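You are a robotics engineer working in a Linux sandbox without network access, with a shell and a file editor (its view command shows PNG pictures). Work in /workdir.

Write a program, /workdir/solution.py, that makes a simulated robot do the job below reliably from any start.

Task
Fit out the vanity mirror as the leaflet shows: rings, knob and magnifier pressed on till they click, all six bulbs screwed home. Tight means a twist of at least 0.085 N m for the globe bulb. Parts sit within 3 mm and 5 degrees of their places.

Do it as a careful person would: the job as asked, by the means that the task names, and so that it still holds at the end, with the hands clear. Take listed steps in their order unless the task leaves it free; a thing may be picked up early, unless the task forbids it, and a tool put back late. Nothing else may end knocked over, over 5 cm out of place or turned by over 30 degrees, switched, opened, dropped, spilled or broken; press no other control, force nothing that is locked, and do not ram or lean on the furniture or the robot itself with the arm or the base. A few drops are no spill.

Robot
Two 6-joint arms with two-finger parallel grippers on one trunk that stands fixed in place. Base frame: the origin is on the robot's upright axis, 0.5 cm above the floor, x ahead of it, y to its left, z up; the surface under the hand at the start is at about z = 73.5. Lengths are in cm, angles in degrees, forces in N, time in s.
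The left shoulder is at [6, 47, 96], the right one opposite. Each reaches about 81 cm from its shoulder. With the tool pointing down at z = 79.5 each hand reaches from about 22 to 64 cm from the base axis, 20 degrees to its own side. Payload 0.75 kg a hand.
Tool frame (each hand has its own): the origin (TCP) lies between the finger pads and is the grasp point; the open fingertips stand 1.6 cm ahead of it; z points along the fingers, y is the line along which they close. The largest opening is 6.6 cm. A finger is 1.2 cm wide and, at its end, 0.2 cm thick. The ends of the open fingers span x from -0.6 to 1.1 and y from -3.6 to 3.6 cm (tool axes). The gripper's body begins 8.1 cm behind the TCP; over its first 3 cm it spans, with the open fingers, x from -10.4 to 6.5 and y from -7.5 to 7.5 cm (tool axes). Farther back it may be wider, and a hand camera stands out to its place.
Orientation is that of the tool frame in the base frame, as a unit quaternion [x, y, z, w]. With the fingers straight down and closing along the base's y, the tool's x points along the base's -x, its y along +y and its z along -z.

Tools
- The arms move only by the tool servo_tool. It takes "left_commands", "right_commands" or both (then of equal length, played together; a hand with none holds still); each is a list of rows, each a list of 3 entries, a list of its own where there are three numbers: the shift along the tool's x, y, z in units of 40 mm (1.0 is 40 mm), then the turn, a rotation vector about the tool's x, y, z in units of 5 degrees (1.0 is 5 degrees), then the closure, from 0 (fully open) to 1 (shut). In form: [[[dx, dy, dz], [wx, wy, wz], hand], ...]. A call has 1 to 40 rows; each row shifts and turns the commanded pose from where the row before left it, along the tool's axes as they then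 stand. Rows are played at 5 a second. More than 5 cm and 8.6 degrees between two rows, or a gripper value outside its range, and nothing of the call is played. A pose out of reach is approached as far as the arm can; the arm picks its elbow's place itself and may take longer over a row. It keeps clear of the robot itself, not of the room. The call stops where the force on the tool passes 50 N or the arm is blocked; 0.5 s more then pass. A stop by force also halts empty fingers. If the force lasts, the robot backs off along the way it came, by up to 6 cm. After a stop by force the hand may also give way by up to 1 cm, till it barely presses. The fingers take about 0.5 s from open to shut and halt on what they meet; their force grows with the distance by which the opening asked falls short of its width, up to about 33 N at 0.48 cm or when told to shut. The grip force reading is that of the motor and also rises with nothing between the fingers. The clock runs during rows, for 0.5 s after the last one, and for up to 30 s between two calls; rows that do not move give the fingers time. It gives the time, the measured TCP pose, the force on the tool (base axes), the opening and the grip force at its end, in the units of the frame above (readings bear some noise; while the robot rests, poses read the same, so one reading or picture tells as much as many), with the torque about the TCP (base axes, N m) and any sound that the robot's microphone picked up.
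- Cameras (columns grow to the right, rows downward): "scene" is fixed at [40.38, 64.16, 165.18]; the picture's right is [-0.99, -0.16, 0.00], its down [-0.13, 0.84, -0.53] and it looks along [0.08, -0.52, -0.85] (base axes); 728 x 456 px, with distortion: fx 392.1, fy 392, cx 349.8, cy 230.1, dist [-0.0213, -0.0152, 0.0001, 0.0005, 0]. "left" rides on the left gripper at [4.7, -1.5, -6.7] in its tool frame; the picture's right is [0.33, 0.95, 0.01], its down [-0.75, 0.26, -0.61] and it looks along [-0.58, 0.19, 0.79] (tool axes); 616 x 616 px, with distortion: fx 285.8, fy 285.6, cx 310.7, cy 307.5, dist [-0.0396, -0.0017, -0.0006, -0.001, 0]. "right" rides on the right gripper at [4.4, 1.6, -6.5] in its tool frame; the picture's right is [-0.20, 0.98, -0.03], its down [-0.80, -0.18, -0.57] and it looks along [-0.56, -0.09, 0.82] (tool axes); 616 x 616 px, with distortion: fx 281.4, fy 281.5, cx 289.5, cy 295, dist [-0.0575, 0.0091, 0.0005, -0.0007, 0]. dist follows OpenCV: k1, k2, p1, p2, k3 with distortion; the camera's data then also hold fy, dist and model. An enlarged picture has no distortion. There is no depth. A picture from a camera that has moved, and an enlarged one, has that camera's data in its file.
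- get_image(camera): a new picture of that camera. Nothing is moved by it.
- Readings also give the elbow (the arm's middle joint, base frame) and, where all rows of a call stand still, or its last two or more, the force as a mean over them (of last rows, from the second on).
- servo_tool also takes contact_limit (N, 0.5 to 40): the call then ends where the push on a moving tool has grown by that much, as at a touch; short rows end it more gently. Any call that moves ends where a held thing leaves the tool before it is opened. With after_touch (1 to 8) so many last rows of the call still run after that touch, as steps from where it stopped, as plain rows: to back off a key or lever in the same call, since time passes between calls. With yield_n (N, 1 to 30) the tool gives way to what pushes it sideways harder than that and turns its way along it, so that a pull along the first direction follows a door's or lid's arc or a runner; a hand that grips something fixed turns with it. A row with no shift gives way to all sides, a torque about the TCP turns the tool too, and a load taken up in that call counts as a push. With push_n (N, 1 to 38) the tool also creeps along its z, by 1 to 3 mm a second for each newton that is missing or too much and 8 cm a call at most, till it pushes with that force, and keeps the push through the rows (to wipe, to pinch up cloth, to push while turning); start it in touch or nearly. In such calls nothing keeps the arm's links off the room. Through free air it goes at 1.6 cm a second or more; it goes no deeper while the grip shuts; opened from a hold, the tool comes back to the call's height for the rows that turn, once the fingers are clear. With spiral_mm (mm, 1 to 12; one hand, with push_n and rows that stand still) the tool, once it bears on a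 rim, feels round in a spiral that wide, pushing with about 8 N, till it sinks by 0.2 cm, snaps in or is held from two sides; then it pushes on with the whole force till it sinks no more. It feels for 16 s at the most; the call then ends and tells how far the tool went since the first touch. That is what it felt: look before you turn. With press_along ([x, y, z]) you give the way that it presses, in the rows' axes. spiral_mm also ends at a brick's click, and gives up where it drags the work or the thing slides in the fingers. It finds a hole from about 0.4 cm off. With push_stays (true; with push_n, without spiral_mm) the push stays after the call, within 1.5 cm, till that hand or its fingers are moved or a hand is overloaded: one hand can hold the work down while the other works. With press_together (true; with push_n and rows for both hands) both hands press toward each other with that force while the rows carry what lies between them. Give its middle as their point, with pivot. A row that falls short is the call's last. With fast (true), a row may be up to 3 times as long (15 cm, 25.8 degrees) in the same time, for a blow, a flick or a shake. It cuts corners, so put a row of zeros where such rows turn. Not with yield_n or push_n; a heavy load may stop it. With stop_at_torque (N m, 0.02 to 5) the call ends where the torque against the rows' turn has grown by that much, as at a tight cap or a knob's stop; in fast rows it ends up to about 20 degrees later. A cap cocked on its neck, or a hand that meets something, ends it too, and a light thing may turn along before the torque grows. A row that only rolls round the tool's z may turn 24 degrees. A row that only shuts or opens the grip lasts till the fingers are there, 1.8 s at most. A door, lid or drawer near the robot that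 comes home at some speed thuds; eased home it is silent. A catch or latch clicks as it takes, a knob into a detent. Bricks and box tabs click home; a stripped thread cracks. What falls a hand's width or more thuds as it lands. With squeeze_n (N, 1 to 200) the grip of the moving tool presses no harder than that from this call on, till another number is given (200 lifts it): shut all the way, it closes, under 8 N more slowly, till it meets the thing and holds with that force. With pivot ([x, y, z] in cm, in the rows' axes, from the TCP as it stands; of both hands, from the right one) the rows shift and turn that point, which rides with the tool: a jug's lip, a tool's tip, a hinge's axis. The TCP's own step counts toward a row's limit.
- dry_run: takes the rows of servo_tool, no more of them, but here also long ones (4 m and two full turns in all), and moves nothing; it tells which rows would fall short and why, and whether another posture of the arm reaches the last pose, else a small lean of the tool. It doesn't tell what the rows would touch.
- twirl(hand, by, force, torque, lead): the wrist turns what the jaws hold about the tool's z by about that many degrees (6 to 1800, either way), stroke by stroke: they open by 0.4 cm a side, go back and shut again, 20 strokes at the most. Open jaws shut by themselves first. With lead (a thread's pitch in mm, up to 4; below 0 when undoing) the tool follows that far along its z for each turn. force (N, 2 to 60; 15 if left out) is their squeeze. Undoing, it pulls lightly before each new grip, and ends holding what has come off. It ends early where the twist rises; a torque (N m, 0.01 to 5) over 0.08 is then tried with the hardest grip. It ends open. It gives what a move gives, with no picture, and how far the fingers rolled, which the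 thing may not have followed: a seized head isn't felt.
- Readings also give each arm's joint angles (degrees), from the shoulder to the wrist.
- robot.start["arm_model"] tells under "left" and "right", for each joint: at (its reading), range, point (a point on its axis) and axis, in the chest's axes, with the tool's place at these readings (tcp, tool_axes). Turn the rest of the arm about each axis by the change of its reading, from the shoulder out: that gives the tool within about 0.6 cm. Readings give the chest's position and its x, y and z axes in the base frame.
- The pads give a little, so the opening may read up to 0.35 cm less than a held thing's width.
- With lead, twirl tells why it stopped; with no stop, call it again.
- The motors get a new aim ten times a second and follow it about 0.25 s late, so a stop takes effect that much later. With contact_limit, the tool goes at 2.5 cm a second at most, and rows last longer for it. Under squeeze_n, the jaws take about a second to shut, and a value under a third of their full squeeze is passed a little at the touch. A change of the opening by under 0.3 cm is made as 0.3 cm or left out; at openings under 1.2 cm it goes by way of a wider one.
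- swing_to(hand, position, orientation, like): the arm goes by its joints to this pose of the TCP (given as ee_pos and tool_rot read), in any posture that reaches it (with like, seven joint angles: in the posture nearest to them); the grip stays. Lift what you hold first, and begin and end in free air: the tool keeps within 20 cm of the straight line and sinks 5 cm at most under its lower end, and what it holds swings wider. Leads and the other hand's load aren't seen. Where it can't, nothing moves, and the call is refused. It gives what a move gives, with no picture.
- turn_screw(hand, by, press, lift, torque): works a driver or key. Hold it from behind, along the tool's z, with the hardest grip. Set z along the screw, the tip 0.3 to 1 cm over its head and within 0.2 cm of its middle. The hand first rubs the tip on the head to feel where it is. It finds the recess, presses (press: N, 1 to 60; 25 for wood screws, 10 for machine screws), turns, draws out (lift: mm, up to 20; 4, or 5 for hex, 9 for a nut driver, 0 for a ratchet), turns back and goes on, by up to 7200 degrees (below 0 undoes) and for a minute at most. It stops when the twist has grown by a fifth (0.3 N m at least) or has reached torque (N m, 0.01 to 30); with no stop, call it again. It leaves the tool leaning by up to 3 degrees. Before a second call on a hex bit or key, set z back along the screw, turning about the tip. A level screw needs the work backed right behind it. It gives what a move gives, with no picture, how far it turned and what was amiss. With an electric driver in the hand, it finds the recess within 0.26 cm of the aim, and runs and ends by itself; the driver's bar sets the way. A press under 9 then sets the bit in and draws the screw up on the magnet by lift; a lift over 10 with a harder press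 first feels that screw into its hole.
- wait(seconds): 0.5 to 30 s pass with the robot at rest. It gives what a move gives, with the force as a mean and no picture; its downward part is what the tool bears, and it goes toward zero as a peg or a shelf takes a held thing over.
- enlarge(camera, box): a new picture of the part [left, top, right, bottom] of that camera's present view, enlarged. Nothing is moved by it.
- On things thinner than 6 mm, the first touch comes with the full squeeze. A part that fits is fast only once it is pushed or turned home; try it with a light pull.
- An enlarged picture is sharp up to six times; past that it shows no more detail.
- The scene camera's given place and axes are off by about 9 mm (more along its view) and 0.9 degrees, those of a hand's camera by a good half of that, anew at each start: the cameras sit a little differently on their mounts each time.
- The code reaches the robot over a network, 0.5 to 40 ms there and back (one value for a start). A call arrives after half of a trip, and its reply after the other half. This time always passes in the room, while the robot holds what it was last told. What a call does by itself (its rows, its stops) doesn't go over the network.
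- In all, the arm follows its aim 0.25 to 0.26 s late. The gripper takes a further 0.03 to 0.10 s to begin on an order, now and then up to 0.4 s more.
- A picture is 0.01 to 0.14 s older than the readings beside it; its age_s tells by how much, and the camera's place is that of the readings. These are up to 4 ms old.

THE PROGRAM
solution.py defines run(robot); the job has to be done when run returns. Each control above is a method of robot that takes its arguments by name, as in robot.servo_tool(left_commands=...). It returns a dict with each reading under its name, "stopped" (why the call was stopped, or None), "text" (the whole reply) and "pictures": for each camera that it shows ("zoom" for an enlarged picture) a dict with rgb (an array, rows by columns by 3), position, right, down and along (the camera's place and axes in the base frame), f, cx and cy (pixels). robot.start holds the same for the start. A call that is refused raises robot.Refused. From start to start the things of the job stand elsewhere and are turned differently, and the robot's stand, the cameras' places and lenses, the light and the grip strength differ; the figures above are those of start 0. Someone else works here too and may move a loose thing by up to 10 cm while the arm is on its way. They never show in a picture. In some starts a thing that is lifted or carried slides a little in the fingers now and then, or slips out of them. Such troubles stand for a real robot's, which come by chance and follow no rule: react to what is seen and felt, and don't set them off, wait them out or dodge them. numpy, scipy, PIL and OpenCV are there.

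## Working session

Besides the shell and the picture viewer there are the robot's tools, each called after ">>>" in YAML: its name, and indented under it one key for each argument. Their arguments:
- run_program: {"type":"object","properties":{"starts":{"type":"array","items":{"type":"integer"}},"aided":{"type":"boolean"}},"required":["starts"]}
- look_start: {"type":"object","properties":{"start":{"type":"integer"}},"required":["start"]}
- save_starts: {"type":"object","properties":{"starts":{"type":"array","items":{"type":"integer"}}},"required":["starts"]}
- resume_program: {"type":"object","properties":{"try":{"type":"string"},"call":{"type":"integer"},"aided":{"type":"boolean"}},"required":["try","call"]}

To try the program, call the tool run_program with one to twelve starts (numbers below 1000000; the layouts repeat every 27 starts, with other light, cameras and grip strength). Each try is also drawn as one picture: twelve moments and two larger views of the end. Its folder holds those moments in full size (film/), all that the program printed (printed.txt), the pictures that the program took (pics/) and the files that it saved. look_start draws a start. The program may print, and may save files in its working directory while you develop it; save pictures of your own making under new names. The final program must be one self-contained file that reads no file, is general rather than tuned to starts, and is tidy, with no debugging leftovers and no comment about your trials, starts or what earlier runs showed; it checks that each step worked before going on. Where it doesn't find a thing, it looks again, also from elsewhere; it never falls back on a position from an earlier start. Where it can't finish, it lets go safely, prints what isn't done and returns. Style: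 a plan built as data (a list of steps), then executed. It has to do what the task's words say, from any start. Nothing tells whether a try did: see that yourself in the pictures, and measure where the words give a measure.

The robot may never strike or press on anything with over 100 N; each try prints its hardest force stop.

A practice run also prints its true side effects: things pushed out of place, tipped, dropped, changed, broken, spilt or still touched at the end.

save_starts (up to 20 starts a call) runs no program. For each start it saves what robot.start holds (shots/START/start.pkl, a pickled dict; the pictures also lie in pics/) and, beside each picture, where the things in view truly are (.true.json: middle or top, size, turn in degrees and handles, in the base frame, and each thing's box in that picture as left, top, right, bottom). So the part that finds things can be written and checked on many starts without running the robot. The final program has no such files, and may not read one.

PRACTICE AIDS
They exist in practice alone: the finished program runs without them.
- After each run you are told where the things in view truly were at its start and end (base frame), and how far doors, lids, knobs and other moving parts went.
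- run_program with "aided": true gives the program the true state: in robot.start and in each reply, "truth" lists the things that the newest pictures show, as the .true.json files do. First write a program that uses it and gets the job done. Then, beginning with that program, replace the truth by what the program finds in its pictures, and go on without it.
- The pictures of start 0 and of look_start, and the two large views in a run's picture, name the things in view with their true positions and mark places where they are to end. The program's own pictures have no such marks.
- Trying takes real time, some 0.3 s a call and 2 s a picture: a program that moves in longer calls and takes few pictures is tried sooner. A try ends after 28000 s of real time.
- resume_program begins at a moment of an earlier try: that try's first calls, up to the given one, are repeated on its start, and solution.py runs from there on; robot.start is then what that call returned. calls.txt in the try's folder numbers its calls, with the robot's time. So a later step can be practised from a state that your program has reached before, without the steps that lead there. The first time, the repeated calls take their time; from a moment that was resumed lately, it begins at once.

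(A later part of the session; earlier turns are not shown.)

```bash
cd /workdir && cat src/a_*.py src/b_*.py
```

```text
"""Fits out the vanity mirror: knob and magnifier, six trim rings, six bulbs.

Lengths are in cm, angles in degrees, forces in N. The hand cameras follow the mirror's edges to learn how
far each arm truly is from its readings, and every part is measured in the fingers before it is put on.
"""
import copy
import math
from dataclasses import dataclass, replace

import cv2
import numpy as np
from scipy.spatial.transform import Rotation

# ---------------------------------------------------------------- geometry

SIDE = {"left": -1.0, "right": 1.0}
UPPER_ARM, ELBOW_OFFSET, FOREARM, HAND = 30.585, 11.227, 30.0, 19.97
TOOL_AXES = np.array([[0.0, 0.0, 1.0], [0.0, 1.0, 0.0], [-1.0, 0.0, 0.0]])
X, Y, Z = np.eye(3)


class Trouble(Exception):
    """A step did not work as planned."""


def norm(v):
    return float(np.linalg.norm(v))


def unit(v):
    return np.asarray(v, float) / max(norm(v), 1e-9)


def units(vectors):
    return vectors / (np.linalg.norm(vectors, axis=-1, keepdims=True) + 1e-9)


def flat(v):
    return np.array([v[0], v[1], 0.0])


def heading(v):
    return math.degrees(math.atan2(v[1], v[0]))


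def wrap(angle):
    return (angle + 180.0) % 360.0 - 180.0


def ramp(values, low, high):
    return np.clip((values - low) / (high - low), 0.0, 1.0)


def combinations(*ranges):
    return [values.ravel().astype(float) for values in np.meshgrid(*ranges, indexing="ij")]


def angle_between(a, b):
    return math.degrees(math.acos(np.clip(unit(a) @ unit(b), -1.0, 1.0)))


def turn(vector):
    """Rotation matrix of a rotation vector in degrees."""
    return cv2.Rodrigues(np.radians(np.asarray(vector, float)))[0]


def spin(axis, angles):
    """Rotation matrices about one axis, for an angle or an array of them."""
    cross, angles = np.cross(np.eye(3), axis), np.radians(angles)[..., None, None]
    return np.eye(3) + np.sin(angles) * cross + (1.0 - np.cos(angles)) * (cross @ cross)


def turn_of(matrix):
    return Rotation.from_matrix(matrix).as_rotvec(degrees=True)


def turn_between(a, b):
    return turn(unit(np.cross(a, b)) * angle_between(a, b))


@dataclass
class Pose:
    """A rotation and a position, or equally shaped arrays of them."""
    R: np.ndarray
    p: np.ndarray

    def __matmul__(self, other):
        return Pose(self.R @ other.R, (self.R @ other.p[..., None])[..., 0] + self.p)

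    def __call__(self, points):
        points = np.asarray(points, float)
        return points @ self.R.swapaxes(-1, -2) + (self.p if points.ndim == 1 else self.p[..., None, :])

    def __getitem__(self, index):
        return Pose(self.R[index], self.p[index])

    def inverse(self):
        return Pose(self.R.T, -self.R.T @ self.p)

    def shifted(self, by):
        return Pose(self.R, self.p + by)

    def nudged(self, step):
        """Shifted by step[:3] and turned about its own origin by step[3:]."""
        return Pose(turn(step[3:]) @ self.R, self.p + step[:3])

    def step_to(self, other):
        return np.r_[other.p - self.p, turn_of(other.R @ self.R.T)]


def upright(position, yaw=0.0):
    rotation = spin(Z, yaw)
    return Pose(rotation, position + np.zeros(rotation.shape[:-1]))


def shoulder(hand):
    return np.array([6.0, -47.0 * SIDE[hand], 96.0])


def links(hand, q):
    """Tool pose, and a point on and the direction of each joint's axis."""
    s, root = SIDE[hand], shoulder(hand)
    waist = turn(Z * s * q[0])
    elbow = root + waist @ turn(Y * (q[1] + ELBOW_OFFSET)) @ (Z * UPPER_ARM)
    forearm = waist @ turn(Y * (q[1] + q[2] - 90.0))
    wrist = elbow + forearm[:, 0] * FOREARM
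    rolled = forearm @ turn(X * s * q[3])
    flange = rolled @ turn(Y * q[4]) @ turn(X * s * q[5])
    points = np.array([root, root, elbow, wrist, wrist, wrist])
    axes = np.array([s * Z, waist[:, 1], waist[:, 1], s * forearm[:, 0], rolled[:, 1], s * flange[:, 0]])
    return Pose(flange @ TOOL_AXES, wrist + flange[:, 0] * HAND), points, axes


def forward(hand, q):
    return links(hand, q)[0]


def jacobian(hand, q):
    """Tool shift and turn for one degree of each joint."""
    tool, points, axes = links(hand, q)
    return np.c_[np.radians(np.cross(axes, tool.p - points)), axes].T


def inverse(hand, tool):
    """Joint angles of tool poses, with the wrist bent the positive way; NaN where out of reach."""
    s = SIDE[hand]
    wrist = tool.p - tool.R[..., 2] * HAND - shoulder(hand)
    span = np.linalg.norm(wrist, axis=-1)
    span = np.where((span > 12.0) & (span < UPPER_ARM + FOREARM - 0.02), span, np.nan)
    waist, rise = np.arctan2(wrist[..., 1], wrist[..., 0]), np.arcsin(wrist[..., 2] / span)
    upper = np.arccos((UPPER_ARM ** 2 + span ** 2 - FOREARM ** 2) / (2 * UPPER_ARM * span))
    fore = np.arccos((FOREARM ** 2 + span ** 2 - UPPER_ARM ** 2) / (2 * FOREARM * span))
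    lift, pitch = np.pi / 2 - rise - upper - np.radians(ELBOW_OFFSET), fore - rise
    rest = spin(Y, -np.degrees(pitch)) @ spin(Z, -np.degrees(waist)) @ tool.R @ TOOL_AXES.T
    bend = np.arccos(np.clip(rest[..., 0, 0], -1.0, 1.0))
    roll, twist = np.arctan2(rest[..., 1, 0], -rest[..., 2, 0]), np.arctan2(rest[..., 0, 1], rest[..., 0, 2])
    return np.degrees(np.stack([s * waist, lift, pitch + np.pi / 2 - lift, s * roll, bend, s * twist], -1))


def leaning(position, toward, lean, roll=0.0):
    """A tool pose that points down and by `lean` toward the heading `toward`. With no roll about its z
    the fingers close level and the camera is on the under side."""
    rotation = spin(Z, toward) @ spin(Y, 90.0 - lean) @ TOOL_AXES @ spin(Z, roll)
    return Pose(rotation, position + np.zeros(rotation.shape[:-1]))


def outward(hand, position):
    return heading(np.asarray(position) - shoulder(hand))


def radius(hand, position):
    return norm(flat(np.asarray(position) - shoulder(hand)))


# ---------------------------------------------------------------- pictures and edge fitting

GREY = np.array([0.33, 0.34, 0.33])
RED, GREEN, BLUE = np.eye(3)
ANY_CHANGE = np.zeros(3)


class View:
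    """A picture with its lens and the pose of its camera."""

    def __init__(self, picture, pose=None):
        self.pose = pose
        self.image = cv2.GaussianBlur(np.asarray(picture["rgb"], np.float32), (0, 0), 0.7)
        self.size = np.array(self.image.shape[1::-1])
        self.focal = np.array([picture["f"], picture.get("fy", picture["f"])], float)
        self.centre = np.array([picture["cx"], picture["cy"]], float)
        self.dist = np.array(picture.get("dist", np.zeros(5)), float)
        self.covered = np.zeros(self.image.shape[:2], np.uint8)

    def depth(self, points):
        return (np.asarray(points) - self.pose.p) @ self.pose.R[:, 2]

    def project(self, points):
        local = (np.asarray(points, float) - self.pose.p) @ self.pose.R
        xy = local[..., :2] / np.maximum(local[..., 2:], 1e-2)
        x, y = xy[..., 0], xy[..., 1]
        r2 = np.minimum(x * x + y * y, 3.5)
        k1, k2, p1, p2, k3 = self.dist
        radial = 1.0 + r2 * (k1 + r2 * (k2 + r2 * k3))
        cx, cy = np.clip(x, -2.0, 2.0), np.clip(y, -2.0, 2.0)
        bent = np.stack([x * radial + 2 * p1 * cx * cy + p2 * (r2 + 2 * cx * cx),
                         y * radial + 2 * p2 * cx * cy + p1 * (r2 + 2 * cy * cy)], -1)
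        return np.clip(bent * self.focal + self.centre, -2e4, 2e4)

    def pixels_per_cm(self, point):
        return self.focal[0] / max(self.depth(point), 1.0)

    def sample(self, uv, image=None):
        uv = np.asarray(uv, np.float32)
        image = self.image if image is None else image
        count = uv.size // 2
        grid = np.zeros((count // 1000 + 1, 1000, 2), np.float32)
        grid.reshape(-1, 2)[:count] = uv.reshape(-1, 2)
        values = cv2.remap(image, grid, None, cv2.INTER_LINEAR, borderMode=cv2.BORDER_REPLICATE)
        return values.reshape(-1, *image.shape[2:])[:count].reshape(uv.shape[:-1] + image.shape[2:])

    def shows(self, uv):
        """Which pixels lie in the picture and are not marked as covered."""
        inside = np.all((uv > 4.0) & (uv < self.size - 5.0), axis=-1)
        return inside & (self.sample(uv, self.covered) == 0)

    def cover(self, points, margin=3):
        """Marks the convex body around these points as hiding what lies behind it."""
        points = np.asarray(points)
        points = points[self.depth(points) > 0.3]
        if len(points) >= 3:
            hull = cv2.convexHull(np.round(self.project(points)).astype(np.int32))
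            cv2.fillConvexPoly(self.covered, hull, 255)
            cv2.polylines(self.covered, [hull], True, 255, 2 * margin + 1)


@dataclass
class Contour:
    """Points of a body's edge with their normals in the picture. Along the normal the mix of colours
    `channel` rises; with ANY_CHANGE the colour only has to differ."""
    points: np.ndarray
    normals: np.ndarray
    channel: np.ndarray
    weight: float = 1.0

    def only(self, chosen):
        return Contour(self.points[chosen], self.normals[chosen], self.channel, self.weight)


def circle(radius, height, count=48):
    angles = np.linspace(0.0, 2.0 * np.pi, count, endpoint=False)
    return np.c_[radius * np.cos(angles), radius * np.sin(angles), np.full(count, height)]


def lathe(*profile, count=48):
    return np.concatenate([circle(radius, height, count) for radius, height in profile])


def segment(start, end, count):
    return np.asarray(start) + np.linspace(0.0, 1.0, count)[:, None] * (np.asarray(end) - start)


def outline(view, pose, points, channel, weight=1.0):
    """The contour around the convex hull of these points, as the view sees it."""
    world = pose(points)
    uv = view.project(world)
    if view.depth(world).min() < 1.0 or np.any(uv.max(0) < 0) or np.any(uv.min(0) > view.size):
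        return []
    hull = cv2.convexHull(uv.astype(np.float32), returnPoints=False)[:, 0]
    after = np.roll(hull, -1)
    sides = uv[after] - uv[hull]
    lengths = np.linalg.norm(sides, axis=1) + 1e-9
    ends = np.cumsum(lengths)
    count = int(np.clip(ends[-1] / 4.0, 16, 72))
    along = (np.arange(count) + 0.5) * ends[-1] / count
    k = np.searchsorted(ends, along)
    share = ((ends[k] - along) / lengths[k])[:, None]
    chosen = points[hull[k]] * share + points[after[k]] * (1.0 - share)
    normals = np.c_[sides[k, 1], -sides[k, 0]] / lengths[k, None]
    normals *= np.sign(np.sum(normals * (uv[hull[k]] - uv.mean(0))))
    return [Contour(chosen, normals, channel, weight)]


def curve(view, pose, points, outward, channel, weight=1.0):
    """The contour along a row of points, its normals on the side of `outward`."""
    world = pose(points)
    uv = view.project(world)
    tangent = np.gradient(uv, axis=0)
    normals = np.c_[tangent[:, 1], -tangent[:, 0]]
    normals /= np.linalg.norm(normals, axis=1, keepdims=True) + 1e-9
    beside = view.project(pose(points + 0.05 * np.asarray(outward))) - uv
    normals *= np.sign(np.sum(normals * beside, axis=1))[:, None]
    ahead = view.depth(world) > 1.0
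    return [Contour(points[ahead], normals[ahead], channel, weight)]


def rim(view, pose, radius, height, channel, weight=1.0, facing=-1.0):
    """The contour of a circle about the body's axis; only where it is turned to the eye by over `facing`."""
    points = circle(radius, height, 40)
    points = np.r_[points[-1:], points, points[:1]]
    eye = unit(flat(pose.inverse()(view.pose.p)))
    return [c.only(c.points @ eye >= facing * radius) for c in curve(view, pose, points, points * [1, 1, 0], channel, weight)]


def gather(view, pose, contours):
    """Joins contours into arrays, leaving out the points that the view does not show."""
    contours = contours or [Contour(np.zeros((0, 3)), np.zeros((0, 2)), GREY)]
    counts = [len(c.points) for c in contours]
    columns = [np.concatenate([c.points for c in contours]), np.concatenate([c.normals for c in contours])]
    columns += [np.repeat([getattr(c, name) for c in contours], counts, axis=0) for name in ("channel", "weight")]
    shown = view.shows(view.project(pose(columns[0])))
    return [column[shown] for column in columns]


def rise_of(steps, channel):
    """How much each step of colour counts as the edge that its channel asks for."""
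    return np.where(channel.any(-1), np.sum(steps * channel, -1), 0.58 * np.linalg.norm(steps, axis=-1))


def find_edges(view, uv, normals, channel, reach):
    """For each point, how far along its normal the best edge lies, and whether there is one."""
    offsets = np.arange(-reach - 1.0, reach + 1.01, 0.5)
    colours = view.sample(uv[:, None] + offsets[:, None] * normals[:, None])
    rise = rise_of(colours[:, 2:] - colours[:, :-2], channel[:, None])
    offsets = offsets[1:-1]
    peak = (rise[:, 1:-1] >= rise[:, :-2]) & (rise[:, 1:-1] >= rise[:, 2:])
    merit = np.sqrt(np.maximum(rise[:, 1:-1], 0.0)) * peak * np.exp(-0.5 * (offsets[1:-1] / reach) ** 2)
    k, rows = merit.argmax(1) + 1, np.arange(len(uv))
    before, top, after = rise[rows, k - 1], rise[rows, k], rise[rows, k + 1]
    fine = np.clip((before - after) / np.minimum(before - 2.0 * top + after, -1e-6), -1.0, 1.0)
    return offsets[k] + 0.25 * fine, (top > 2.5) & peak[rows, k - 1]


def contrast(view, shape, pose, shifts, gap=2.0):
    """How well the shape's contours match the picture, for each of many small shifts of its pose."""
    points, normals, channel, weight = gather(view, pose, shape(view, pose))
    if len(points) < 8:
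        return np.zeros(len(shifts))
    keep = np.linspace(0, len(points) - 1, min(len(points), 160)).astype(int)
    uv = view.project(pose(points[keep])[None] + shifts[:, None])
    step = view.sample(uv + gap * normals[keep]) - view.sample(uv - gap * normals[keep])
    rise = rise_of(step, channel[keep]) * np.where(channel[keep].any(-1), 1.0, 0.5)
    return (np.tanh(rise / 25.0) * view.shows(uv)) @ weight[keep] / weight[keep].sum()


def best_shift(view, shape, pose, axes, span, gap=2.0, depths=(0.0,)):
    """The pose, shifted along two axes by up to `span` and along the view by one of `depths`, where the
    contours match best."""
    scale = view.pixels_per_cm(pose.p)
    marks = np.linspace(-span, span, 2 * int(np.clip(span * scale / gap, 1, 16)) + 1)
    shifts = np.stack(np.meshgrid(marks, marks), -1).reshape(-1, 2) @ np.asarray(axes)
    shifts = np.concatenate([shifts + depth * unit(pose.p - view.pose.p) for depth in depths])
    gap = max(gap, (marks[1] - marks[0]) * scale)
    return pose.shifted(shifts[contrast(view, shape, pose, shifts, gap).argmax()])


@dataclass
class Fit:
    pose: Pose
    covariance: np.ndarray
    support: float
    matches: int


def fit_pose(view, shape, prior, covariance, reaches=(6, 4, 3, 2), start=None):
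    """The pose near `prior` at which the contours of shape(view, pose) lie on the picture's edges."""
    stiffness = np.linalg.inv(covariance)
    step = np.zeros(6) if start is None else prior.step_to(start)
    for reach in reaches:
        pose = prior.nudged(step)
        points, normals, channel, weight = gather(view, pose, shape(view, pose))
        if len(points) < 8:
            return Fit(prior, covariance, 0.0, 0)
        uv = view.project(pose(points))
        offsets, found = find_edges(view, uv, normals, channel, reach)
        edges = uv + offsets[:, None] * normals

        def misses(trial):
            return np.sum((view.project(prior.nudged(trial)(points)) - edges) * normals, axis=1)

        slopes = np.array([misses(step + 1e-3 * e) - misses(step) for e in np.eye(6)]).T * 1e3
        for scale in (0.5 * reach, 0.35 * reach, 0.25 * reach):
            miss = misses(step)
            trust = found * weight / 0.8 ** 2 / (1.0 + (miss / scale) ** 2) ** 2
            information = slopes.T @ (slopes * trust[:, None]) + stiffness
            step = step - np.linalg.solve(information, slopes.T @ (trust * miss) + stiffness @ step)
    on_edge = found & (np.abs(misses(step)) < 0.5 * reaches[-1])
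    support = float(on_edge @ weight / weight.sum())
    return Fit(prior.nudged(step), np.linalg.inv(information), support, int(on_edge.sum()))


def spread(*deviations):
    return np.diag(np.square(np.concatenate([np.atleast_1d(d) for d in deviations]).astype(float)))
```

```bash
cd /workdir && cat src/c_*.py src/d_*.py src/e_*.py
```

```text
# ---------------------------------------------------------------- shapes

FULL_OPENING, TIP_AHEAD = 6.6, 1.6

# The mirror's frame lies in the middle of its top face; the pegs are on the side of negative y.
PLATE_HALF, PLATE_HEIGHT, PLATE_ROUNDING = (15.0, 13.5), 2.6, 0.4
SOCKETS = [np.array([x, y, 0.0]) for x in (-11.6, 11.6) for y in (-8.0, 0.5, 9.0)]
SOCKET_RADIUS, SOCKET_HEIGHT = 1.0, 1.6
THICK_PEG, THIN_PEG, PEG_HEIGHT = np.array([-3.5, -10.0, 0.0]), np.array([4.0, -10.0, 0.0]), 1.0
SOCKET_BODY = lathe((SOCKET_RADIUS, 0.0), (SOCKET_RADIUS, SOCKET_HEIGHT))
PLATE_TOP = np.transpose(combinations((-PLATE_HALF[0], PLATE_HALF[0]), (-PLATE_HALF[1], PLATE_HALF[1]), (0.0,)))
GLASS_CORNERS = np.array([[-8.3, -6.4, 0.0], [8.3, -6.4, 0.0], [8.3, 12.2, 0.0], [-8.3, 12.2, 0.0]])


def finger_corners(sign, opening):
    """The two corners of a fingertip, and the way their edges run for each cm toward the wrist."""
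    face = sign * opening / 2.0
    near, far = np.array([0.945, face + sign * 0.02, TIP_AHEAD]), np.array([-0.095, face, TIP_AHEAD])
    return near, far, np.array([0.192, sign * 0.46, -1.0]), np.array([-0.341, sign * 0.09, -1.0])


def open_fingers(view, tool):
    contours = []
    for sign in (-1.0, 1.0):
        near, far, near_edge, far_edge = finger_corners(sign, FULL_OPENING)
        inside = np.array([0.0, sign * 3.9, 0.5])
        for points in (segment(near + 0.35 * near_edge, near + 2.6 * near_edge, 14),
                       segment(far + 0.35 * far_edge, far + 3.1 * far_edge, 14),
                       segment(0.65 * near + 0.35 * far, 0.12 * near + 0.88 * far, 6)):
            contours += curve(view, tool, points, points - inside, GREY)
    return contours


def cover_fingers(view, tool, opening):
    for sign in (-1.0, 1.0):
        near, far, near_edge, far_edge = finger_corners(sign, opening)
        back = np.linspace(0.0, 9.0, 10)[:, None]
        view.cover(tool(np.r_[near + back * near_edge, far + back * far_edge]))
        knuckle = [[x, near[1] + sign * y, z] for x, y, z in
                   ((1.8, 0.3, -2.0), (1.9, 2.6, -2.0), (1.0, 4.2, -2.2), (2.4, 0.3, -6.0), (2.4, 4.0, -6.0),
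                    (-2.5, 4.5, -6.0), (-2.5, 0.8, -6.0))]
        view.cover(tool(knuckle))


def plate_contours(view, pose):
    """The plate's rounded rim and the edges of its glass."""
    eye = pose.inverse()(view.pose.p)
    contours = []
    for axis, other in ((0, 1), (1, 0)):
        for sign in (-1.0, 1.0):
            outward, along = sign * np.eye(3)[axis], np.eye(3)[other]
            facing = eye @ outward > PLATE_HALF[axis]
            height = 0.6 - PLATE_HEIGHT if facing else -PLATE_ROUNDING
            core = outward * (PLATE_HALF[axis] - PLATE_ROUNDING) + Z * height
            grazing = unit(np.cross(along, eye - core))
            grazing *= np.sign(grazing @ outward)
            reach = along * (PLATE_HALF[other] - 1.0)
            points = segment(core - reach, core + reach, 64) + PLATE_ROUNDING * grazing
            contours += curve(view, pose, points, grazing, -RED, 0.2 if facing else 0.7)
    for start, end in zip(GLASS_CORNERS, np.roll(GLASS_CORNERS, -1, axis=0)):
        points = segment(start, end, 46)[1:-1]
        contours += curve(view, pose, points, np.cross(unit(end - start), Z), ANY_CHANGE, 0.5)
    return contours


# The frame of a ring, the knob or the magnifier lies in the middle of its under side.
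RING_BODY = lathe((1.9, 0.0), (1.9, 1.0), (1.6, 1.3))
KNOB_BODY = lathe((1.3, 0.0), (1.3, 1.65), (1.15, 1.8))
MAGNIFIER_BODY = lathe((2.7, 0.0), (2.7, 1.38), (2.58, 1.5))


def ring_contours(view, pose):
    return (outline(view, pose, lathe((1.9, 1.0), (1.6, 1.3)), ANY_CHANGE) + rim(view, pose, 1.03, 1.3, ANY_CHANGE)
            + rim(view, pose, 1.6, 1.3, ANY_CHANGE, 0.5, facing=0.0))


def knob_contours(view, pose):
    return outline(view, pose, KNOB_BODY, GREEN) + rim(view, pose, 1.15, 1.8, ANY_CHANGE, 0.2, facing=0.3)


def magnifier_contours(view, pose):
    wall = [c.only(c.points[:, 2] < 1.3) for c in outline(view, pose, MAGNIFIER_BODY, GREEN)]
    top = [c.only(c.points[:, 2] >= 1.3) for c in outline(view, pose, MAGNIFIER_BODY, ANY_CHANGE, 0.5)]
    return wall + top + rim(view, pose, 2.46, 1.5, ANY_CHANGE)


# A bulb's frame lies in the middle of its globe, with the thread along negative z.
GLOBE_RADIUS, BULB_TIP = 1.99, np.array([0.0, 0.0, -4.5])
NECK, THREAD = lathe((1.12, -1.65), (0.85, -2.6)), lathe((0.67, -2.6), (0.67, -4.1), (0.3, -4.5))
GLOBE = lathe(*((GLOBE_RADIUS * math.cos(a), GLOBE_RADIUS * math.sin(a)) for a in np.linspace(-1.3, 1.3, 7)), count=24)


def globe_contours(view, pose, channel=ANY_CHANGE):
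    eye = pose.inverse()(view.pose.p)
    share = min(GLOBE_RADIUS / norm(eye), 0.9)
    points = GLOBE_RADIUS * circle(math.sqrt(1.0 - share ** 2), share, 48) @ turn_between(Z, eye).T
    points = np.r_[points[-1:], points, points[:1]]
    return [c.only(c.points[:, 2] > -1.45) for c in curve(view, pose, points, points, channel)]


def base_contours(view, pose):
    """The outlines of a bulb's neck and thread, where the globe doesn't hide them."""
    eye = pose.inverse()(view.pose.p)

    def beside_globe(points):
        rays = points - eye
        return np.linalg.norm(np.cross(rays, eye), axis=1) > (GLOBE_RADIUS + 0.1) * np.linalg.norm(rays, axis=1)

    contours = [c.only(beside_globe(c.points) & (c.points[:, 2] < -1.7))
                for c in outline(view, pose, NECK, ANY_CHANGE)]
    return contours + [c.only(beside_globe(c.points) & (c.points[:, 2] < -3.0))
                       for c in outline(view, pose, THREAD, ANY_CHANGE, 0.3)]


def bulb_contours(view, pose):
    return globe_contours(view, pose) + base_contours(view, pose)


def finger_points(opening):
    """Points on the fingers' outside."""
    return np.array([[x, sign * (opening / 2.0 + y), TIP_AHEAD - back]
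                     for back in (0.0, 0.8, 1.7, 2.8, 4.2, 5.8, 7.5) for sign in (-1.0, 1.0)
                     for x in (max(-0.1 - 0.34 * back, -2.5), 0.95 + 0.19 * back)
                     for y in (0.0, min(0.2 + 0.46 * back, 3.6))])


def box_points(*spans):
    """Points on the outside of a box, about 2.5 cm apart."""
    points = np.transpose(combinations(*(np.linspace(low, high, round((high - low) / 2.5) + 1) for low, high in spans)))
    return points[np.any((points == points.min(0)) | (points == points.max(0)), axis=1)]


# The gripper's rail, its bracket, its linkage, the camera and the wrist.
GRIPPER_BODY = np.concatenate([box_points((-2.8, 2.8), (-7.8, 7.8), (-9.5, -6.8)),
                               box_points((-10.7, -5.0), (-3.4, 3.4), (-12.5, -7.8)),
                               box_points((4.5, 6.8), (-6.0, 6.0), (-11.0, -7.8)),
                               box_points((3.6, 5.8), (-2.6, 2.6), (-7.8, -6.0)),
                               np.transpose(combinations((-3.8, 0.0, 3.8), (-3.8, 0.0, 3.8), (-15.0, -19.0, -23.5)))])


# ---------------------------------------------------------------- calibration

class Calibration:
    """A Kalman filter over the mirror's place and over what each arm's readings miss: the joints' zero
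    points, their sag, and how the tool and the shoulder sit."""

    ARM_SPREAD = [2.0] * 6 + [0.3] * 4 + [0.1] * 3 + [0.4] * 3 + [0.4] * 3 + [0.3] * 3
    SLOTS = {"left": slice(0, 22), "right": slice(22, 44), "mirror": slice(44, 48)}
    VIEW_NOISE = spread([0.025] * 3, [0.07] * 3)

    def __init__(self):
        self.state = np.zeros(48)
        self.covariance = spread(self.ARM_SPREAD, self.ARM_SPREAD, np.ones(4))

    def joint_errors(self, hand, q, state):
        values = state[self.SLOTS[hand]]
        angles = np.radians([q[..., 1] + ELBOW_OFFSET, q[..., 1] + q[..., 2] - 90.0, q[..., 3], q[..., 4]])
        (sin_lift, sin_pitch, sin_roll, sin_bend), (_, cos_pitch, cos_roll, cos_bend) = np.sin(angles), np.cos(angles)
        elbow_load = cos_pitch + 0.4 * (cos_pitch * cos_bend - sin_pitch * sin_bend * cos_roll)
        loads = [0.6 * (sin_lift + elbow_load), elbow_load, cos_pitch * sin_roll * sin_bend,
                 cos_pitch * cos_bend * cos_roll - sin_pitch * sin_bend]
        return values[:6] + (np.stack(loads, -1) * values[6:10]) @ np.eye(6)[1:5]

    def mountings(self, hand, state):
        """How the tool sits on the wrist, and the arm on the trunk."""
        values = state[self.SLOTS[hand]]
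        root, tilt = shoulder(hand), turn(values[19:22])
        return Pose(turn(values[13:16]), values[10:13]), Pose(tilt, root + values[16:19] - tilt @ root)

    def tool(self, hand, q, state=None):
        """Where the tool truly is at these joint readings."""
        state = self.state if state is None else state
        tool, base = self.mountings(hand, state)
        return base @ forward(hand, q + self.joint_errors(hand, q, state)) @ tool

    def joints(self, hand, pose):
        """The joint readings at which the tool truly has this pose; NaN if out of reach."""
        tool, base = self.mountings(hand, self.state)
        q = inverse(hand, base.inverse() @ pose @ tool.inverse())
        return q - self.joint_errors(hand, q, self.state)

    def mirror(self, state=None):
        values = (self.state if state is None else state)[self.SLOTS["mirror"]]
        return upright(values[:3], values[3])

    def place_mirror(self, pose, deviations):
        slots = self.SLOTS["mirror"]
        self.state[slots] = np.r_[pose.p, heading(pose.R[:, 0])]
        self.covariance[slots, :] = self.covariance[:, slots] = 0.0
        self.covariance[slots, slots] = spread(deviations)

    def loosen_mirror(self, shift, yaw):
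        slots = self.SLOTS["mirror"]
        self.covariance[slots, slots] += spread(shift, shift, 0.0, yaw)

    def slopes(self, hand, q):
        """How the mirror, as seen from the tool, moves with each value of the state."""
        tool, mirror = self.tool(hand, q), self.mirror()
        return np.array([mirror.step_to(tool @ self.tool(hand, q, nudged).inverse() @ self.mirror(nudged))
                         for nudged in self.state + 1e-3 * np.eye(48)]).T * 1e3

    def expectation(self, hand, q):
        """The covariance of the mirror's pose in a picture taken at these readings."""
        slopes = self.slopes(hand, q)
        return slopes @ self.covariance @ slopes.T + self.view_noise(hand, q)

    def view_noise(self, hand, q):
        lever = np.eye(6)
        lever[:3, 3:] = np.radians(np.cross(np.eye(3), self.mirror().p - self.tool(hand, q).p)).T
        return lever @ self.VIEW_NOISE @ lever.T

    def learn(self, hand, q, fit):
        """Takes in a fit of the mirror to a picture whose camera was placed by the present state."""
        seen = self.tool(hand, q).inverse() @ fit.pose
        noise, before = 4.0 * fit.covariance + self.view_noise(hand, q), self.state.copy()
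        for _ in range(2):
            slopes = self.slopes(hand, q)
            miss = self.mirror().step_to(self.tool(hand, q) @ seen) + slopes @ (self.state - before)
            gain = np.linalg.solve(slopes @ self.covariance @ slopes.T + noise, slopes @ self.covariance).T
            self.state = before + gain @ miss
        self.covariance = self.covariance - gain @ slopes @ self.covariance
        self.covariance = 0.5 * (self.covariance + self.covariance.T)


# ---------------------------------------------------------------- arms

LOWEST = np.array([-170.0, -100.0, 25.0, -160.0, 10.0, -171.0])
HIGHEST = np.array([170.0, 70.0, 150.0, 160.0, 121.0, 171.0])
EASY_MARGINS, SPARE_MARGINS = np.array([[10.0, 3.0, 12.0, 30.0, 25.0, 12.0], [4.0, 4.0, 13.0, 10.0, 7.0, 8.0]])
FOLDED, HOME, STRETCHED = np.array([[0.0, -15.0, 120.0, 0.0, 77.0, 0.0], [0.0, 2.0, 103.0, 0.0, 75.0, 0.0],
                                    [0.0, 35.0, 54.0, 0.0, 91.0, 0.0]])
WAIST, TWIST = np.eye(6)[[0, 5]]


def refined(hand, q, tool, turn_spread):
    """Joint readings made finer by a reading of the tool's pose."""
    weights = 1.0 / np.square([0.01] * 3 + [turn_spread] * 3)
    slopes, stiffness = jacobian(hand, q), np.eye(6) / 0.04 ** 2
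    pull = slopes.T * weights
    return q + np.linalg.solve(pull @ slopes + stiffness, pull @ forward(hand, q).step_to(tool))


def closure_for(opening):
    return float(np.clip(1.0 - opening / FULL_OPENING, 0.0, 1.0))


def camera_pose(picture):
    left, _, right = np.linalg.svd(np.array([picture["right"], picture["down"], picture["along"]], float).T)
    return Pose(left @ right, np.array(picture["position"], float))


class Arm:
    """One arm, led along paths of joint angles. A soft joint trails its command by its friction, so each
    joint's command leads it by as much as it was last found to need in that direction."""

    STIFFNESS = np.array([4.0, 4.5, 4.0, 2.0, 2.5, 0.3])
    USUAL_LEADS = np.array([[0.15, -0.2, 0.0, 0.2, 0.2, 0.1], [-0.15, -2.2, -0.65, -0.2, -0.35, -0.1]])
    NEGLIGIBLE = np.array([0.015, 0.015, 0.025, 0.05, 0.05, 0.1])

    def __init__(self, robot, hand, calibration):
        self.robot, self.hand, self.calibration = robot, hand, calibration
        self.closure, self.clicked, self.palette, self.load, self.shunned = 0.0, False, None, None, []
        self.read(robot.start)
        self.q = np.delete(robot.start["arm_model"][hand]["at"], 2).astype(float)
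        self.command, self.way, self.leads = self.q.copy(), -np.ones(6), self.USUAL_LEADS.copy()
        self.given_mount = forward(hand, self.q).inverse() @ camera_pose(robot.start["pictures"][hand])
        self.mount = self.given_mount

    def read(self, reply):
        def reading(name):
            return np.array(reply[f"{self.hand}_{name}"], float)

        tool = Pose(Rotation.from_quat(reading("tool_rot")).as_matrix(), reading("ee_pos"))
        self.q = refined(self.hand, np.delete(reading("joint angles"), 2), tool, 0.05)
        self.force = reading("mean force" if f"{self.hand}_mean force" in reply else "wrist_force")
        self.torque, self.opening = reading("torque"), float(reading("grip_width"))
        self.stopped = reply.get("stopped")
        self.listen(reply)

    def listen(self, reply):
        self.clicked |= any(sound in str(reply.get("heard")) for sound in ("snap", "click"))

    @property
    def pose(self):
        return self.calibration.tool(self.hand, self.q)

    @property
    def at_home(self):
        return bool(np.abs(self.q - HOME).max() < 6.0)

    def carried(self):
        """The load, which is kept in the tool's frame, as it stands in the room."""
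        return self.load and replace(self.load, pose=self.pose @ self.load.pose)

    def strain(self, poses):
        """How near the arm is at each of these true tool poses to its limits, or to a posture in which something
        went wrong; infinite beyond the limits."""
        q = self.calibration.joints(self.hand, poses)
        room = np.minimum(q - LOWEST, HIGHEST - q)
        cost = 3.0 * np.sum(ramp(room, EASY_MARGINS, 0.0) ** 2, axis=-1) + (q[..., 3] / 110.0) ** 2
        for posture in self.shunned:
            cost += 4.0 * ramp(np.linalg.norm(q - posture, axis=-1), 70.0, 0.0)
        return np.where(np.all(room >= 0.0, axis=-1), cost, np.inf)

    def joints(self, pose):
        """The joint readings for a true tool pose."""
        q = self.calibration.joints(self.hand, pose)
        if not np.all((q > LOWEST - SPARE_MARGINS) & (q < HIGHEST + SPARE_MARGINS)):
            raise Trouble(f"the {self.hand} arm cannot reach that far")
        return q

    def jump(self, goal):
        """Swings to these joint readings by the robot's own means, which also makes its command known."""
        tool = forward(self.hand, goal)
        self.read(self.robot.swing_to(hand=self.hand, position=list(tool.p), like=list(np.insert(goal, 2, 0.0)),
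                                      orientation=list(Rotation.from_matrix(tool.R).as_quat())))
        self.command = np.array(goal, float)

    def send(self, commands, **options):
        """Plays commanded joint angles, one row for each; a step too long for a row is split."""
        rows, ends, before = [], [], self.command
        for command in commands:
            step = forward(self.hand, before).step_to(forward(self.hand, command))
            pieces = int(max(norm(step[:3]) / 4.5, norm(step[3:]) / 7.8)) + 1
            for end in segment(before, command, pieces + 1)[1:]:
                shift = forward(self.hand, before).inverse() @ forward(self.hand, end)
                rows.append([list(shift.p / 4.0), list(turn_of(shift.R) / 5.0), self.closure])
                ends.append(end)
                before = end
        for first in range(0, len(rows), 40):
            self.read(self.robot.servo_tool(**{f"{self.hand}_commands": rows[first:first + 40]}, **options))
            self.command = ends[first:first + 40][-1]
            if self.stopped:
                self.command = self.q.copy()
                return False
        return True

    def lead(self):
        return np.where(self.way > 0.0, self.leads[0], self.leads[1])

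    def follow(self, path, free=True, **options):
        """Moves through these joint readings and tells whether it got through unstopped. In free air it
        learns the leads."""
        start, reached, command, commands = self.q, self.q, self.command, []
        for q in path:
            moving = (np.abs(q - reached) > self.NEGLIGIBLE) | (self.way * (q - reached) > 0.0) & (reached != start)
            self.way = np.where(moving, np.sign(q - reached), self.way)
            reached = np.where(moving, q, reached)
            command = np.where(moving, reached + self.lead(), command)
            commands.append(command)
        if not self.send(commands, **options):
            return False
        if free:
            slid = self.way * (self.q - start) > 0.3
            self.leads += slid * (self.command - self.q - self.lead()) * np.where(self.way == [[1.0], [-1.0]], 0.6, 0.2)
        return True

    def move(self, path):
        """Follows a path through free air."""
        if not self.follow(path):
            raise Trouble(f"the {self.hand} arm was stopped: {self.stopped}")

    def arc(self, start, goal):
        """The joint readings along the even way between two postures."""
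        length = norm(forward(self.hand, goal).p - forward(self.hand, start).p)
        return list(segment(start, goal, int(max(length / 3.2, np.abs(goal - start).max() / 6.0)) + 2)[1:])

    def swing(self, goal):
        self.move(self.arc(self.q, goal) + [goal])

    def line(self, goal, pace):
        """The joint readings along the straight way to a pose, easing out at the end."""
        start = self.pose
        step = start.step_to(goal)
        count = int(max(norm(step[:3]) / pace, norm(step[3:]) / 5.0)) + 1
        shares = np.r_[np.arange(1, count) / count, 1.0 - 0.5 / count, 1.0 - 0.2 / count, 1.0, 1.0]
        return [self.joints(start.nudged(share * step)) for share in shares]

    def glide(self, goal, pace=1.5):
        self.move(self.line(goal, pace))

    def raised(self, pose, by):
        """The pose lifted by as much of this as the arm can."""
        lifts = np.linspace(0.0, by, 12)
        return pose.shifted(Z * max([0.0] + [h for h in lifts if np.isfinite(self.strain(pose.shifted(Z * h)))]))

    def rise(self, by):
        self.glide(self.raised(self.pose, by), 2.0)

    def grip(self, opening, squeeze=200):
        self.closure = closure_for(opening)
        self.send([self.command] * (3 if squeeze == 200 else 6), squeeze_n=squeeze)

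    def roll(self, stages, squeeze):
        """Takes each stage in turn: sets the fingers to its opening, then rolls about the tool's z by its angle.
        Tells whether it got through unstopped."""
        rows = []
        for opening, angle in stages:
            waits = 0 if closure_for(opening) == self.closure else 2 if opening else 5
            count, self.closure = int(abs(angle) / 22.0) + 1, closure_for(opening)
            for step in [0.0] * waits + [angle / count] * count + [0.0]:
                rows.append([[0.0, 0.0, 0.0], [0.0, 0.0, step / 5.0], self.closure])
            self.command = self.command + TWIST * SIDE[self.hand] * angle
        for first in range(0, len(rows), 40):
            self.read(self.robot.servo_tool(**{f"{self.hand}_commands": rows[first:first + 40]}, squeeze_n=squeeze))
            if self.stopped:
                self.command = self.q.copy()
                return False
        return True

    def feel_round(self):
        """Bears down and feels round in a spiral till what the fingers hold sinks into place."""
        rows = [[[0.0, 0.0, 0.0], [0.0, 0.0, 0.0], self.closure]] * 3
        self.read(self.robot.servo_tool(**{f"{self.hand}_commands": rows}, push_n=9, spiral_mm=4,
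                                        press_along=list(-self.pose.R[2])))
        self.command = self.q.copy()

    def bear_down(self, point, force):
        """The change of the command that adds this force at a point which rests on something."""
        _, points, axes = links(self.hand, self.q)
        return np.cross(axes, point - points) @ force / 100.0 / self.STIFFNESS

    def look(self):
        reply = self.robot.get_image(camera=self.hand)
        self.listen(reply)
        picture = reply["pictures"][self.hand]
        self.q = refined(self.hand, self.q, camera_pose(picture) @ self.given_mount.inverse(), 0.02)
        view = HandView(picture, self)
        view.place()
        return view

    def find_mount(self, views):
        """Learns from the open fingers' outline how the camera truly sits on the hand."""
        view, tool = copy.copy(views[0]), upright(np.zeros(3))
        view.image = np.max([other.image for other in views], axis=0)
        view.pose, view.covered = self.given_mount, np.zeros_like(view.covered)
        start = best_shift(view, open_fingers, tool, view.pose.R.T[:2], 1.3, 3.0, np.arange(-1.8, 1.9, 0.3))
        fit = fit_pose(view, open_fingers, tool, spread([0.6] * 3, [0.3] * 3), (12, 8, 5, 3, 2), start)
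        self.mount = fit.pose.inverse() @ self.given_mount
        return fit.support


class HandView(View):
    """A picture from a hand's camera, which can be placed anew when more is known of the arm."""

    def __init__(self, picture, arm):
        super().__init__(picture)
        self.arm, self.q, self.opening = arm, arm.q, arm.opening

    def place(self):
        tool = self.arm.calibration.tool(self.arm.hand, self.q)
        self.pose = tool @ self.arm.mount
        self.covered[:] = 0
        cover_fingers(self, tool, self.opening)
```

```bash
cd /workdir && cat src/f_*.py
```

```text
# ---------------------------------------------------------------- searching the table

CELL, CHART_CORNER, CHART_SIZE = 0.5, np.array([10.0, -75.0]), (190, 300)
CHART = CHART_CORNER + CELL * np.stack(np.indices(CHART_SIZE), -1)
USUAL_TABLE = 74.0

# Rectangles (left, near, right, far, weight) in a thing's own frame; each is laid over those before it.
MIRROR_PATCHES = [(-18.0, -16.5, 18.0, 16.5, -1.0), (-15.0, -13.5, 15.0, 13.5, 1.0), (-8.3, -6.4, 8.3, 12.2, -0.3)]
RACK_PATCHES = [(-8.0, -11.5, 8.0, 11.5, -1.0), (-6.2, -9.7, 6.2, 9.7, 1.0)]
LEAFLET_PATCHES = [(-4.0, -25.0, 2.0, 25.0, -1.0), (0.0, -21.0, 4.0, 21.0, 1.0)]


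def chart_points(height):
    return np.dstack([CHART, np.broadcast_to(height, CHART_SIZE)])


def look_up(view, points, farthest=75.0):
    """The colours at these points, and whether the view shows them from near enough."""
    uv = view.project(points)
    near = (view.depth(points) > 1.0) & (np.linalg.norm(points - view.pose.p, axis=-1) < farthest)
    return view.sample(uv), view.shows(uv) & near


def colours_at(views, points):
    sights = [look_up(view, points, 55.0) for view in views]
    return np.concatenate([colours[shown] for colours, shown in sights])


class Palette:
    """How one camera shows the green table and the mirror's white frame."""

    def __init__(self, views):
        colours = colours_at(views, chart_points(USUAL_TABLE))
        colours = colours[colours[:, 1] > 40.0]
        greenness = colours[:, 1] / (colours[:, 0] + 1.0)
        self.table = np.median(colours[greenness > np.percentile(greenness, 70)], axis=0)
        self.white = self.table * [2.2, 1.8, 2.0]

    def tones(self, colours):
        """How green these colours are, the table being 1, and how much yellower and lighter than white."""
        red, green, blue = np.moveaxis(np.log((colours + 8.0) / (self.white + 8.0)), -1, 0)
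        table = np.log((self.table + 8.0) / (self.white + 8.0))
        return (green - red) / max(table[1] - table[0], 0.08), red - blue, green


def greenish(green, yellow, light):
    return ramp(green, 0.35, 0.65) * ramp(light, -1.7, -1.4)


def whitish(green, yellow, light):
    return ramp(green, 0.65, 0.4) * ramp(yellow, 0.45, 0.3) * ramp(light, -0.5, -0.25)


def golden(green, yellow, light):
    return ramp(green, 0.0, -0.4) * ramp(yellow, 0.15, 0.3)


def gleaming(green, yellow, light):
    return np.maximum(golden(green, yellow, light), ramp(green, 0.65, 0.4) * ramp(light, -0.3, -0.1))


def black(green, yellow, light):
    return ramp(green, 0.9, 0.6) * ramp(yellow, 0.45, 0.3) * ramp(light, -0.55, -0.85)


def shaded(green, yellow, light):
    return ramp(light, -0.25, -0.5)


def glassy(green, yellow, light):
    return ramp(green, 0.65, 0.4) * ramp(yellow, 0.5, 0.35)


def chart_of(views, height, likeness):
    """A plan of the level at this height: 1 where the views show the likeness, -1 where they don't."""
    total, count = np.zeros(CHART_SIZE), np.zeros(CHART_SIZE)
    for view in views:
        colours, shown = look_up(view, chart_points(height))
        total += shown * (2.0 * likeness(*view.arm.palette.tones(colours)) - 1.0)
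        count += shown
    return total / np.maximum(count, 1.0)


def best_place(chart, patches, yaws, height):
    """The upright pose at which the patches match the chart best, and how well, up to 1."""
    half = int(np.linalg.norm(np.abs(patches[0][:4]).reshape(2, 2).max(0)) / CELL) + 2
    offsets = CELL * (np.stack(np.indices((2 * half + 1,) * 2), -1) - half)
    best = (None, -1.0)
    for yaw in yaws:
        local, kernel = offsets @ turn(Z * yaw)[:2, :2], np.zeros(offsets.shape[:2])
        for *corners, weight in patches:
            kernel[np.all((local >= corners[:2]) & (local <= corners[2:]), axis=-1)] = weight
        match = cv2.filter2D(chart, -1, kernel / np.abs(kernel).sum(), borderType=cv2.BORDER_CONSTANT)
        if match.max() > best[1]:
            best = (upright([*CHART.reshape(-1, 2)[match.argmax()], height], yaw), match.max())
    return best


def search_mirror(view, shape, height, covariance):
    """The best fit of the mirror anywhere in the view."""
    place, _ = best_place(chart_of([view], height, whitish), MIRROR_PATCHES, range(0, 360, 6), height)
    starts = [place @ upright(np.zeros(3), yaw) for yaw in (0.0, 90.0, 180.0, 270.0)]
    fits = [fit_pose(view, shape, start, covariance, (24, 18, 14, 10, 8, 6, 4, 3, 2, 2)) for start in starts]
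    return max(fits, key=lambda fit: fit.support)


# ---------------------------------------------------------------- kinds of parts

RAYS = circle(1.0, 0.0, 12)


def disc_probes(kind, places, eye):
    """For an upright round part at each place: pairs of points just inside and just outside its outline,
    and a point on its near wall."""
    beyond = (places - eye)[:, :2] @ RAYS[:, :2].T > 0.0
    return (places[:, None] + (kind.radius - 0.45) * RAYS + Z * kind.height,
            places[:, None] + (kind.radius + 0.6) * RAYS + Z * kind.height * beyond[..., None],
            places + kind.radius * units((eye - places) * [1, 1, 0]) + Z * kind.height / 2.0)


def ring_probes(kind, places, eye):
    return *disc_probes(kind, places, eye)[:2], places + Z * kind.height


def wall_probes(kind, places, eye):
    """Points on the near wall, each paired with one on the top and one beyond the wall's mirror image."""
    rays = (spin(Z, np.linspace(-65.0, 65.0, 7)) @ units((eye - places) * [1, 1, 0]).T).transpose(2, 0, 1)
    wall, top = places[:, None] + kind.radius * rays + Z * kind.height / 2.0, places + Z * kind.height
    return np.tile(wall, (1, 2, 1)), np.hstack([top[:, None] + (kind.radius - 0.9) * rays, wall - 2.2 * Z + 0.5 * rays]), top


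def globe_probes(kind, places, eye):
    across = np.cross(places - eye, X)
    rays = RAYS[:, :2] @ units(np.stack([across, np.cross(places - eye, across)], 1))
    return places[:, None] + (kind.radius - 0.6) * rays, places[:, None] + (kind.radius + 0.6) * rays, places


@dataclass(frozen=True, eq=False)
class Kind:
    """`lying`, `entering` and `resting` are the heights of the part's frame: over the table, and over the
    mirror as it meets its peg or socket and when it has slid on."""
    name: str
    radius: float
    height: float
    body: np.ndarray
    contours: object
    probes: object
    likenesses: tuple
    distinctness: float
    lying: float
    entering: float
    resting: float
    squeeze: float

    @property
    def opening(self):
        return min(2.0 * self.radius + 1.2, FULL_OPENING)

    def fills(self, opening):
        return -0.65 < opening - 2.0 * self.radius < 0.2


MAGNIFIER = Kind("magnifier", 2.7, 1.5, MAGNIFIER_BODY, magnifier_contours, wall_probes, (black, glassy), 0.11,
                 0.0, 1.0, 0.1, 200)
KNOB = Kind("knob", 1.3, 1.8, KNOB_BODY, knob_contours, disc_probes, (black, black), 0.33, 0.0, 1.0, 0.1, 200)
RING = Kind("ring", 1.9, 1.3, RING_BODY, ring_contours, ring_probes, (gleaming, shaded), 0.33, 0.0, 1.6, 0.1, 200)
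BULB = Kind("bulb", GLOBE_RADIUS, 2.0, GLOBE, bulb_contours, globe_probes, (whitish, whitish), 0.33, 2.0, 6.1, 5.45, 14)
PARTS = ((MAGNIFIER, 1), (KNOB, 1), (RING, len(SOCKETS)), (BULB, len(SOCKETS)))
LYING_TILT, SCREWED_HOME, THREAD_PITCH = 78.0, 4.58, 0.282


def evidence_of(kind, views, support, searched):
    """For each searched cell of the chart, how much the views look as if such a part lay there."""
    places = chart_points(support + kind.lying)[searched]
    total, count = np.zeros(CHART_SIZE), np.full(CHART_SIZE, 0.15)
    for view in views:
        inner, outer, mark = kind.probes(kind, places, view.pose.p)
        (inside, shown), tones = look_up(view, inner, 65.0), view.arm.palette.tones
        likeness = kind.likenesses[0](*tones(inside)) * shown
        likeness *= 0.4 + 0.6 * kind.likenesses[1](*tones(look_up(view, mark)[0]))[:, None]
        likely, score = likeness.mean(1) > 0.2, np.zeros(len(places))
        edge = np.tanh(np.linalg.norm(inside[likely] - look_up(view, outer[likely])[0], axis=-1) / 30.0)
        score[likely] = np.sum(likeness[likely] * edge, axis=1) / shown[likely].sum(1)
        scores, weights = np.zeros(CHART_SIZE), np.zeros(CHART_SIZE)
        scores[searched] = score
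        weights[searched] = ramp(shown.mean(1), 0.7, 1.0) * (35.0 / np.linalg.norm(places - view.pose.p, axis=1)) ** 2
        total += weights * 0.5 * (scores + cv2.dilate(scores, np.ones((3, 3))))
        count += weights
    return total / count


def nearest_views(views, position):
    views = [view for view in views if look_up(view, position + circle(2.5, 0.0, 12))[1].mean() > 0.8]
    return sorted(views, key=lambda view: norm(view.pose.p - position))[:5]


def distinctness(kind, views, pose):
    """How clearly the views show the outline of such a part near this pose."""
    shape = globe_contours if kind is BULB else kind.contours
    return sum(contrast(view, shape, best_shift(view, shape, pose, [X, Y], 0.7, 1.0), np.zeros((1, 3)), 1.5)[0]
               for view in views) / max(len(views), 1)


def bulb_at(position, top_heading, tilt):
    rotation = spin(Z, top_heading) @ spin(Y, tilt)
    return Pose(rotation, position + np.zeros(rotation.shape[:-1]))


def base_scores(view, poses):
    """How well the view shows a bulb's base at each of these poses: by its edges, and by the table it hides."""
    axis = poses(segment(-2.3 * Z, -4.0 * Z, 6))
    colours, shown = look_up(view, axis)
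    green = np.mean(shown * greenish(*view.arm.palette.tones(colours)), axis=1)
    gap = max(1.5, 0.12 * view.pixels_per_cm(poses.p[0]))
    edges = [contrast(view, base_contours, poses[k], np.zeros((1, 3)), gap)[0] for k in range(len(poses.p))]
    return np.array(edges) - 0.3 * green


def globe_centre(views, position):
    """Where the views' lines of sight to the globe near this position meet."""
    weights, sums = np.eye(3) * 0.01, position * 0.01
    for view in views:
        start = best_shift(view, globe_contours, upright(position), view.pose.R.T[:2], 1.4, 1.5)
        fit = fit_pose(view, globe_contours, start, spread([0.8] * 3, [0.1] * 3), (3, 2, 2))
        ray = unit(fit.pose.p - view.pose.p)
        weight = (np.eye(3) - 0.9 * np.outer(ray, ray)) * fit.support ** 4
        weights, sums = weights + weight, sums + weight @ fit.pose.p
    return np.linalg.solve(weights, sums)
```

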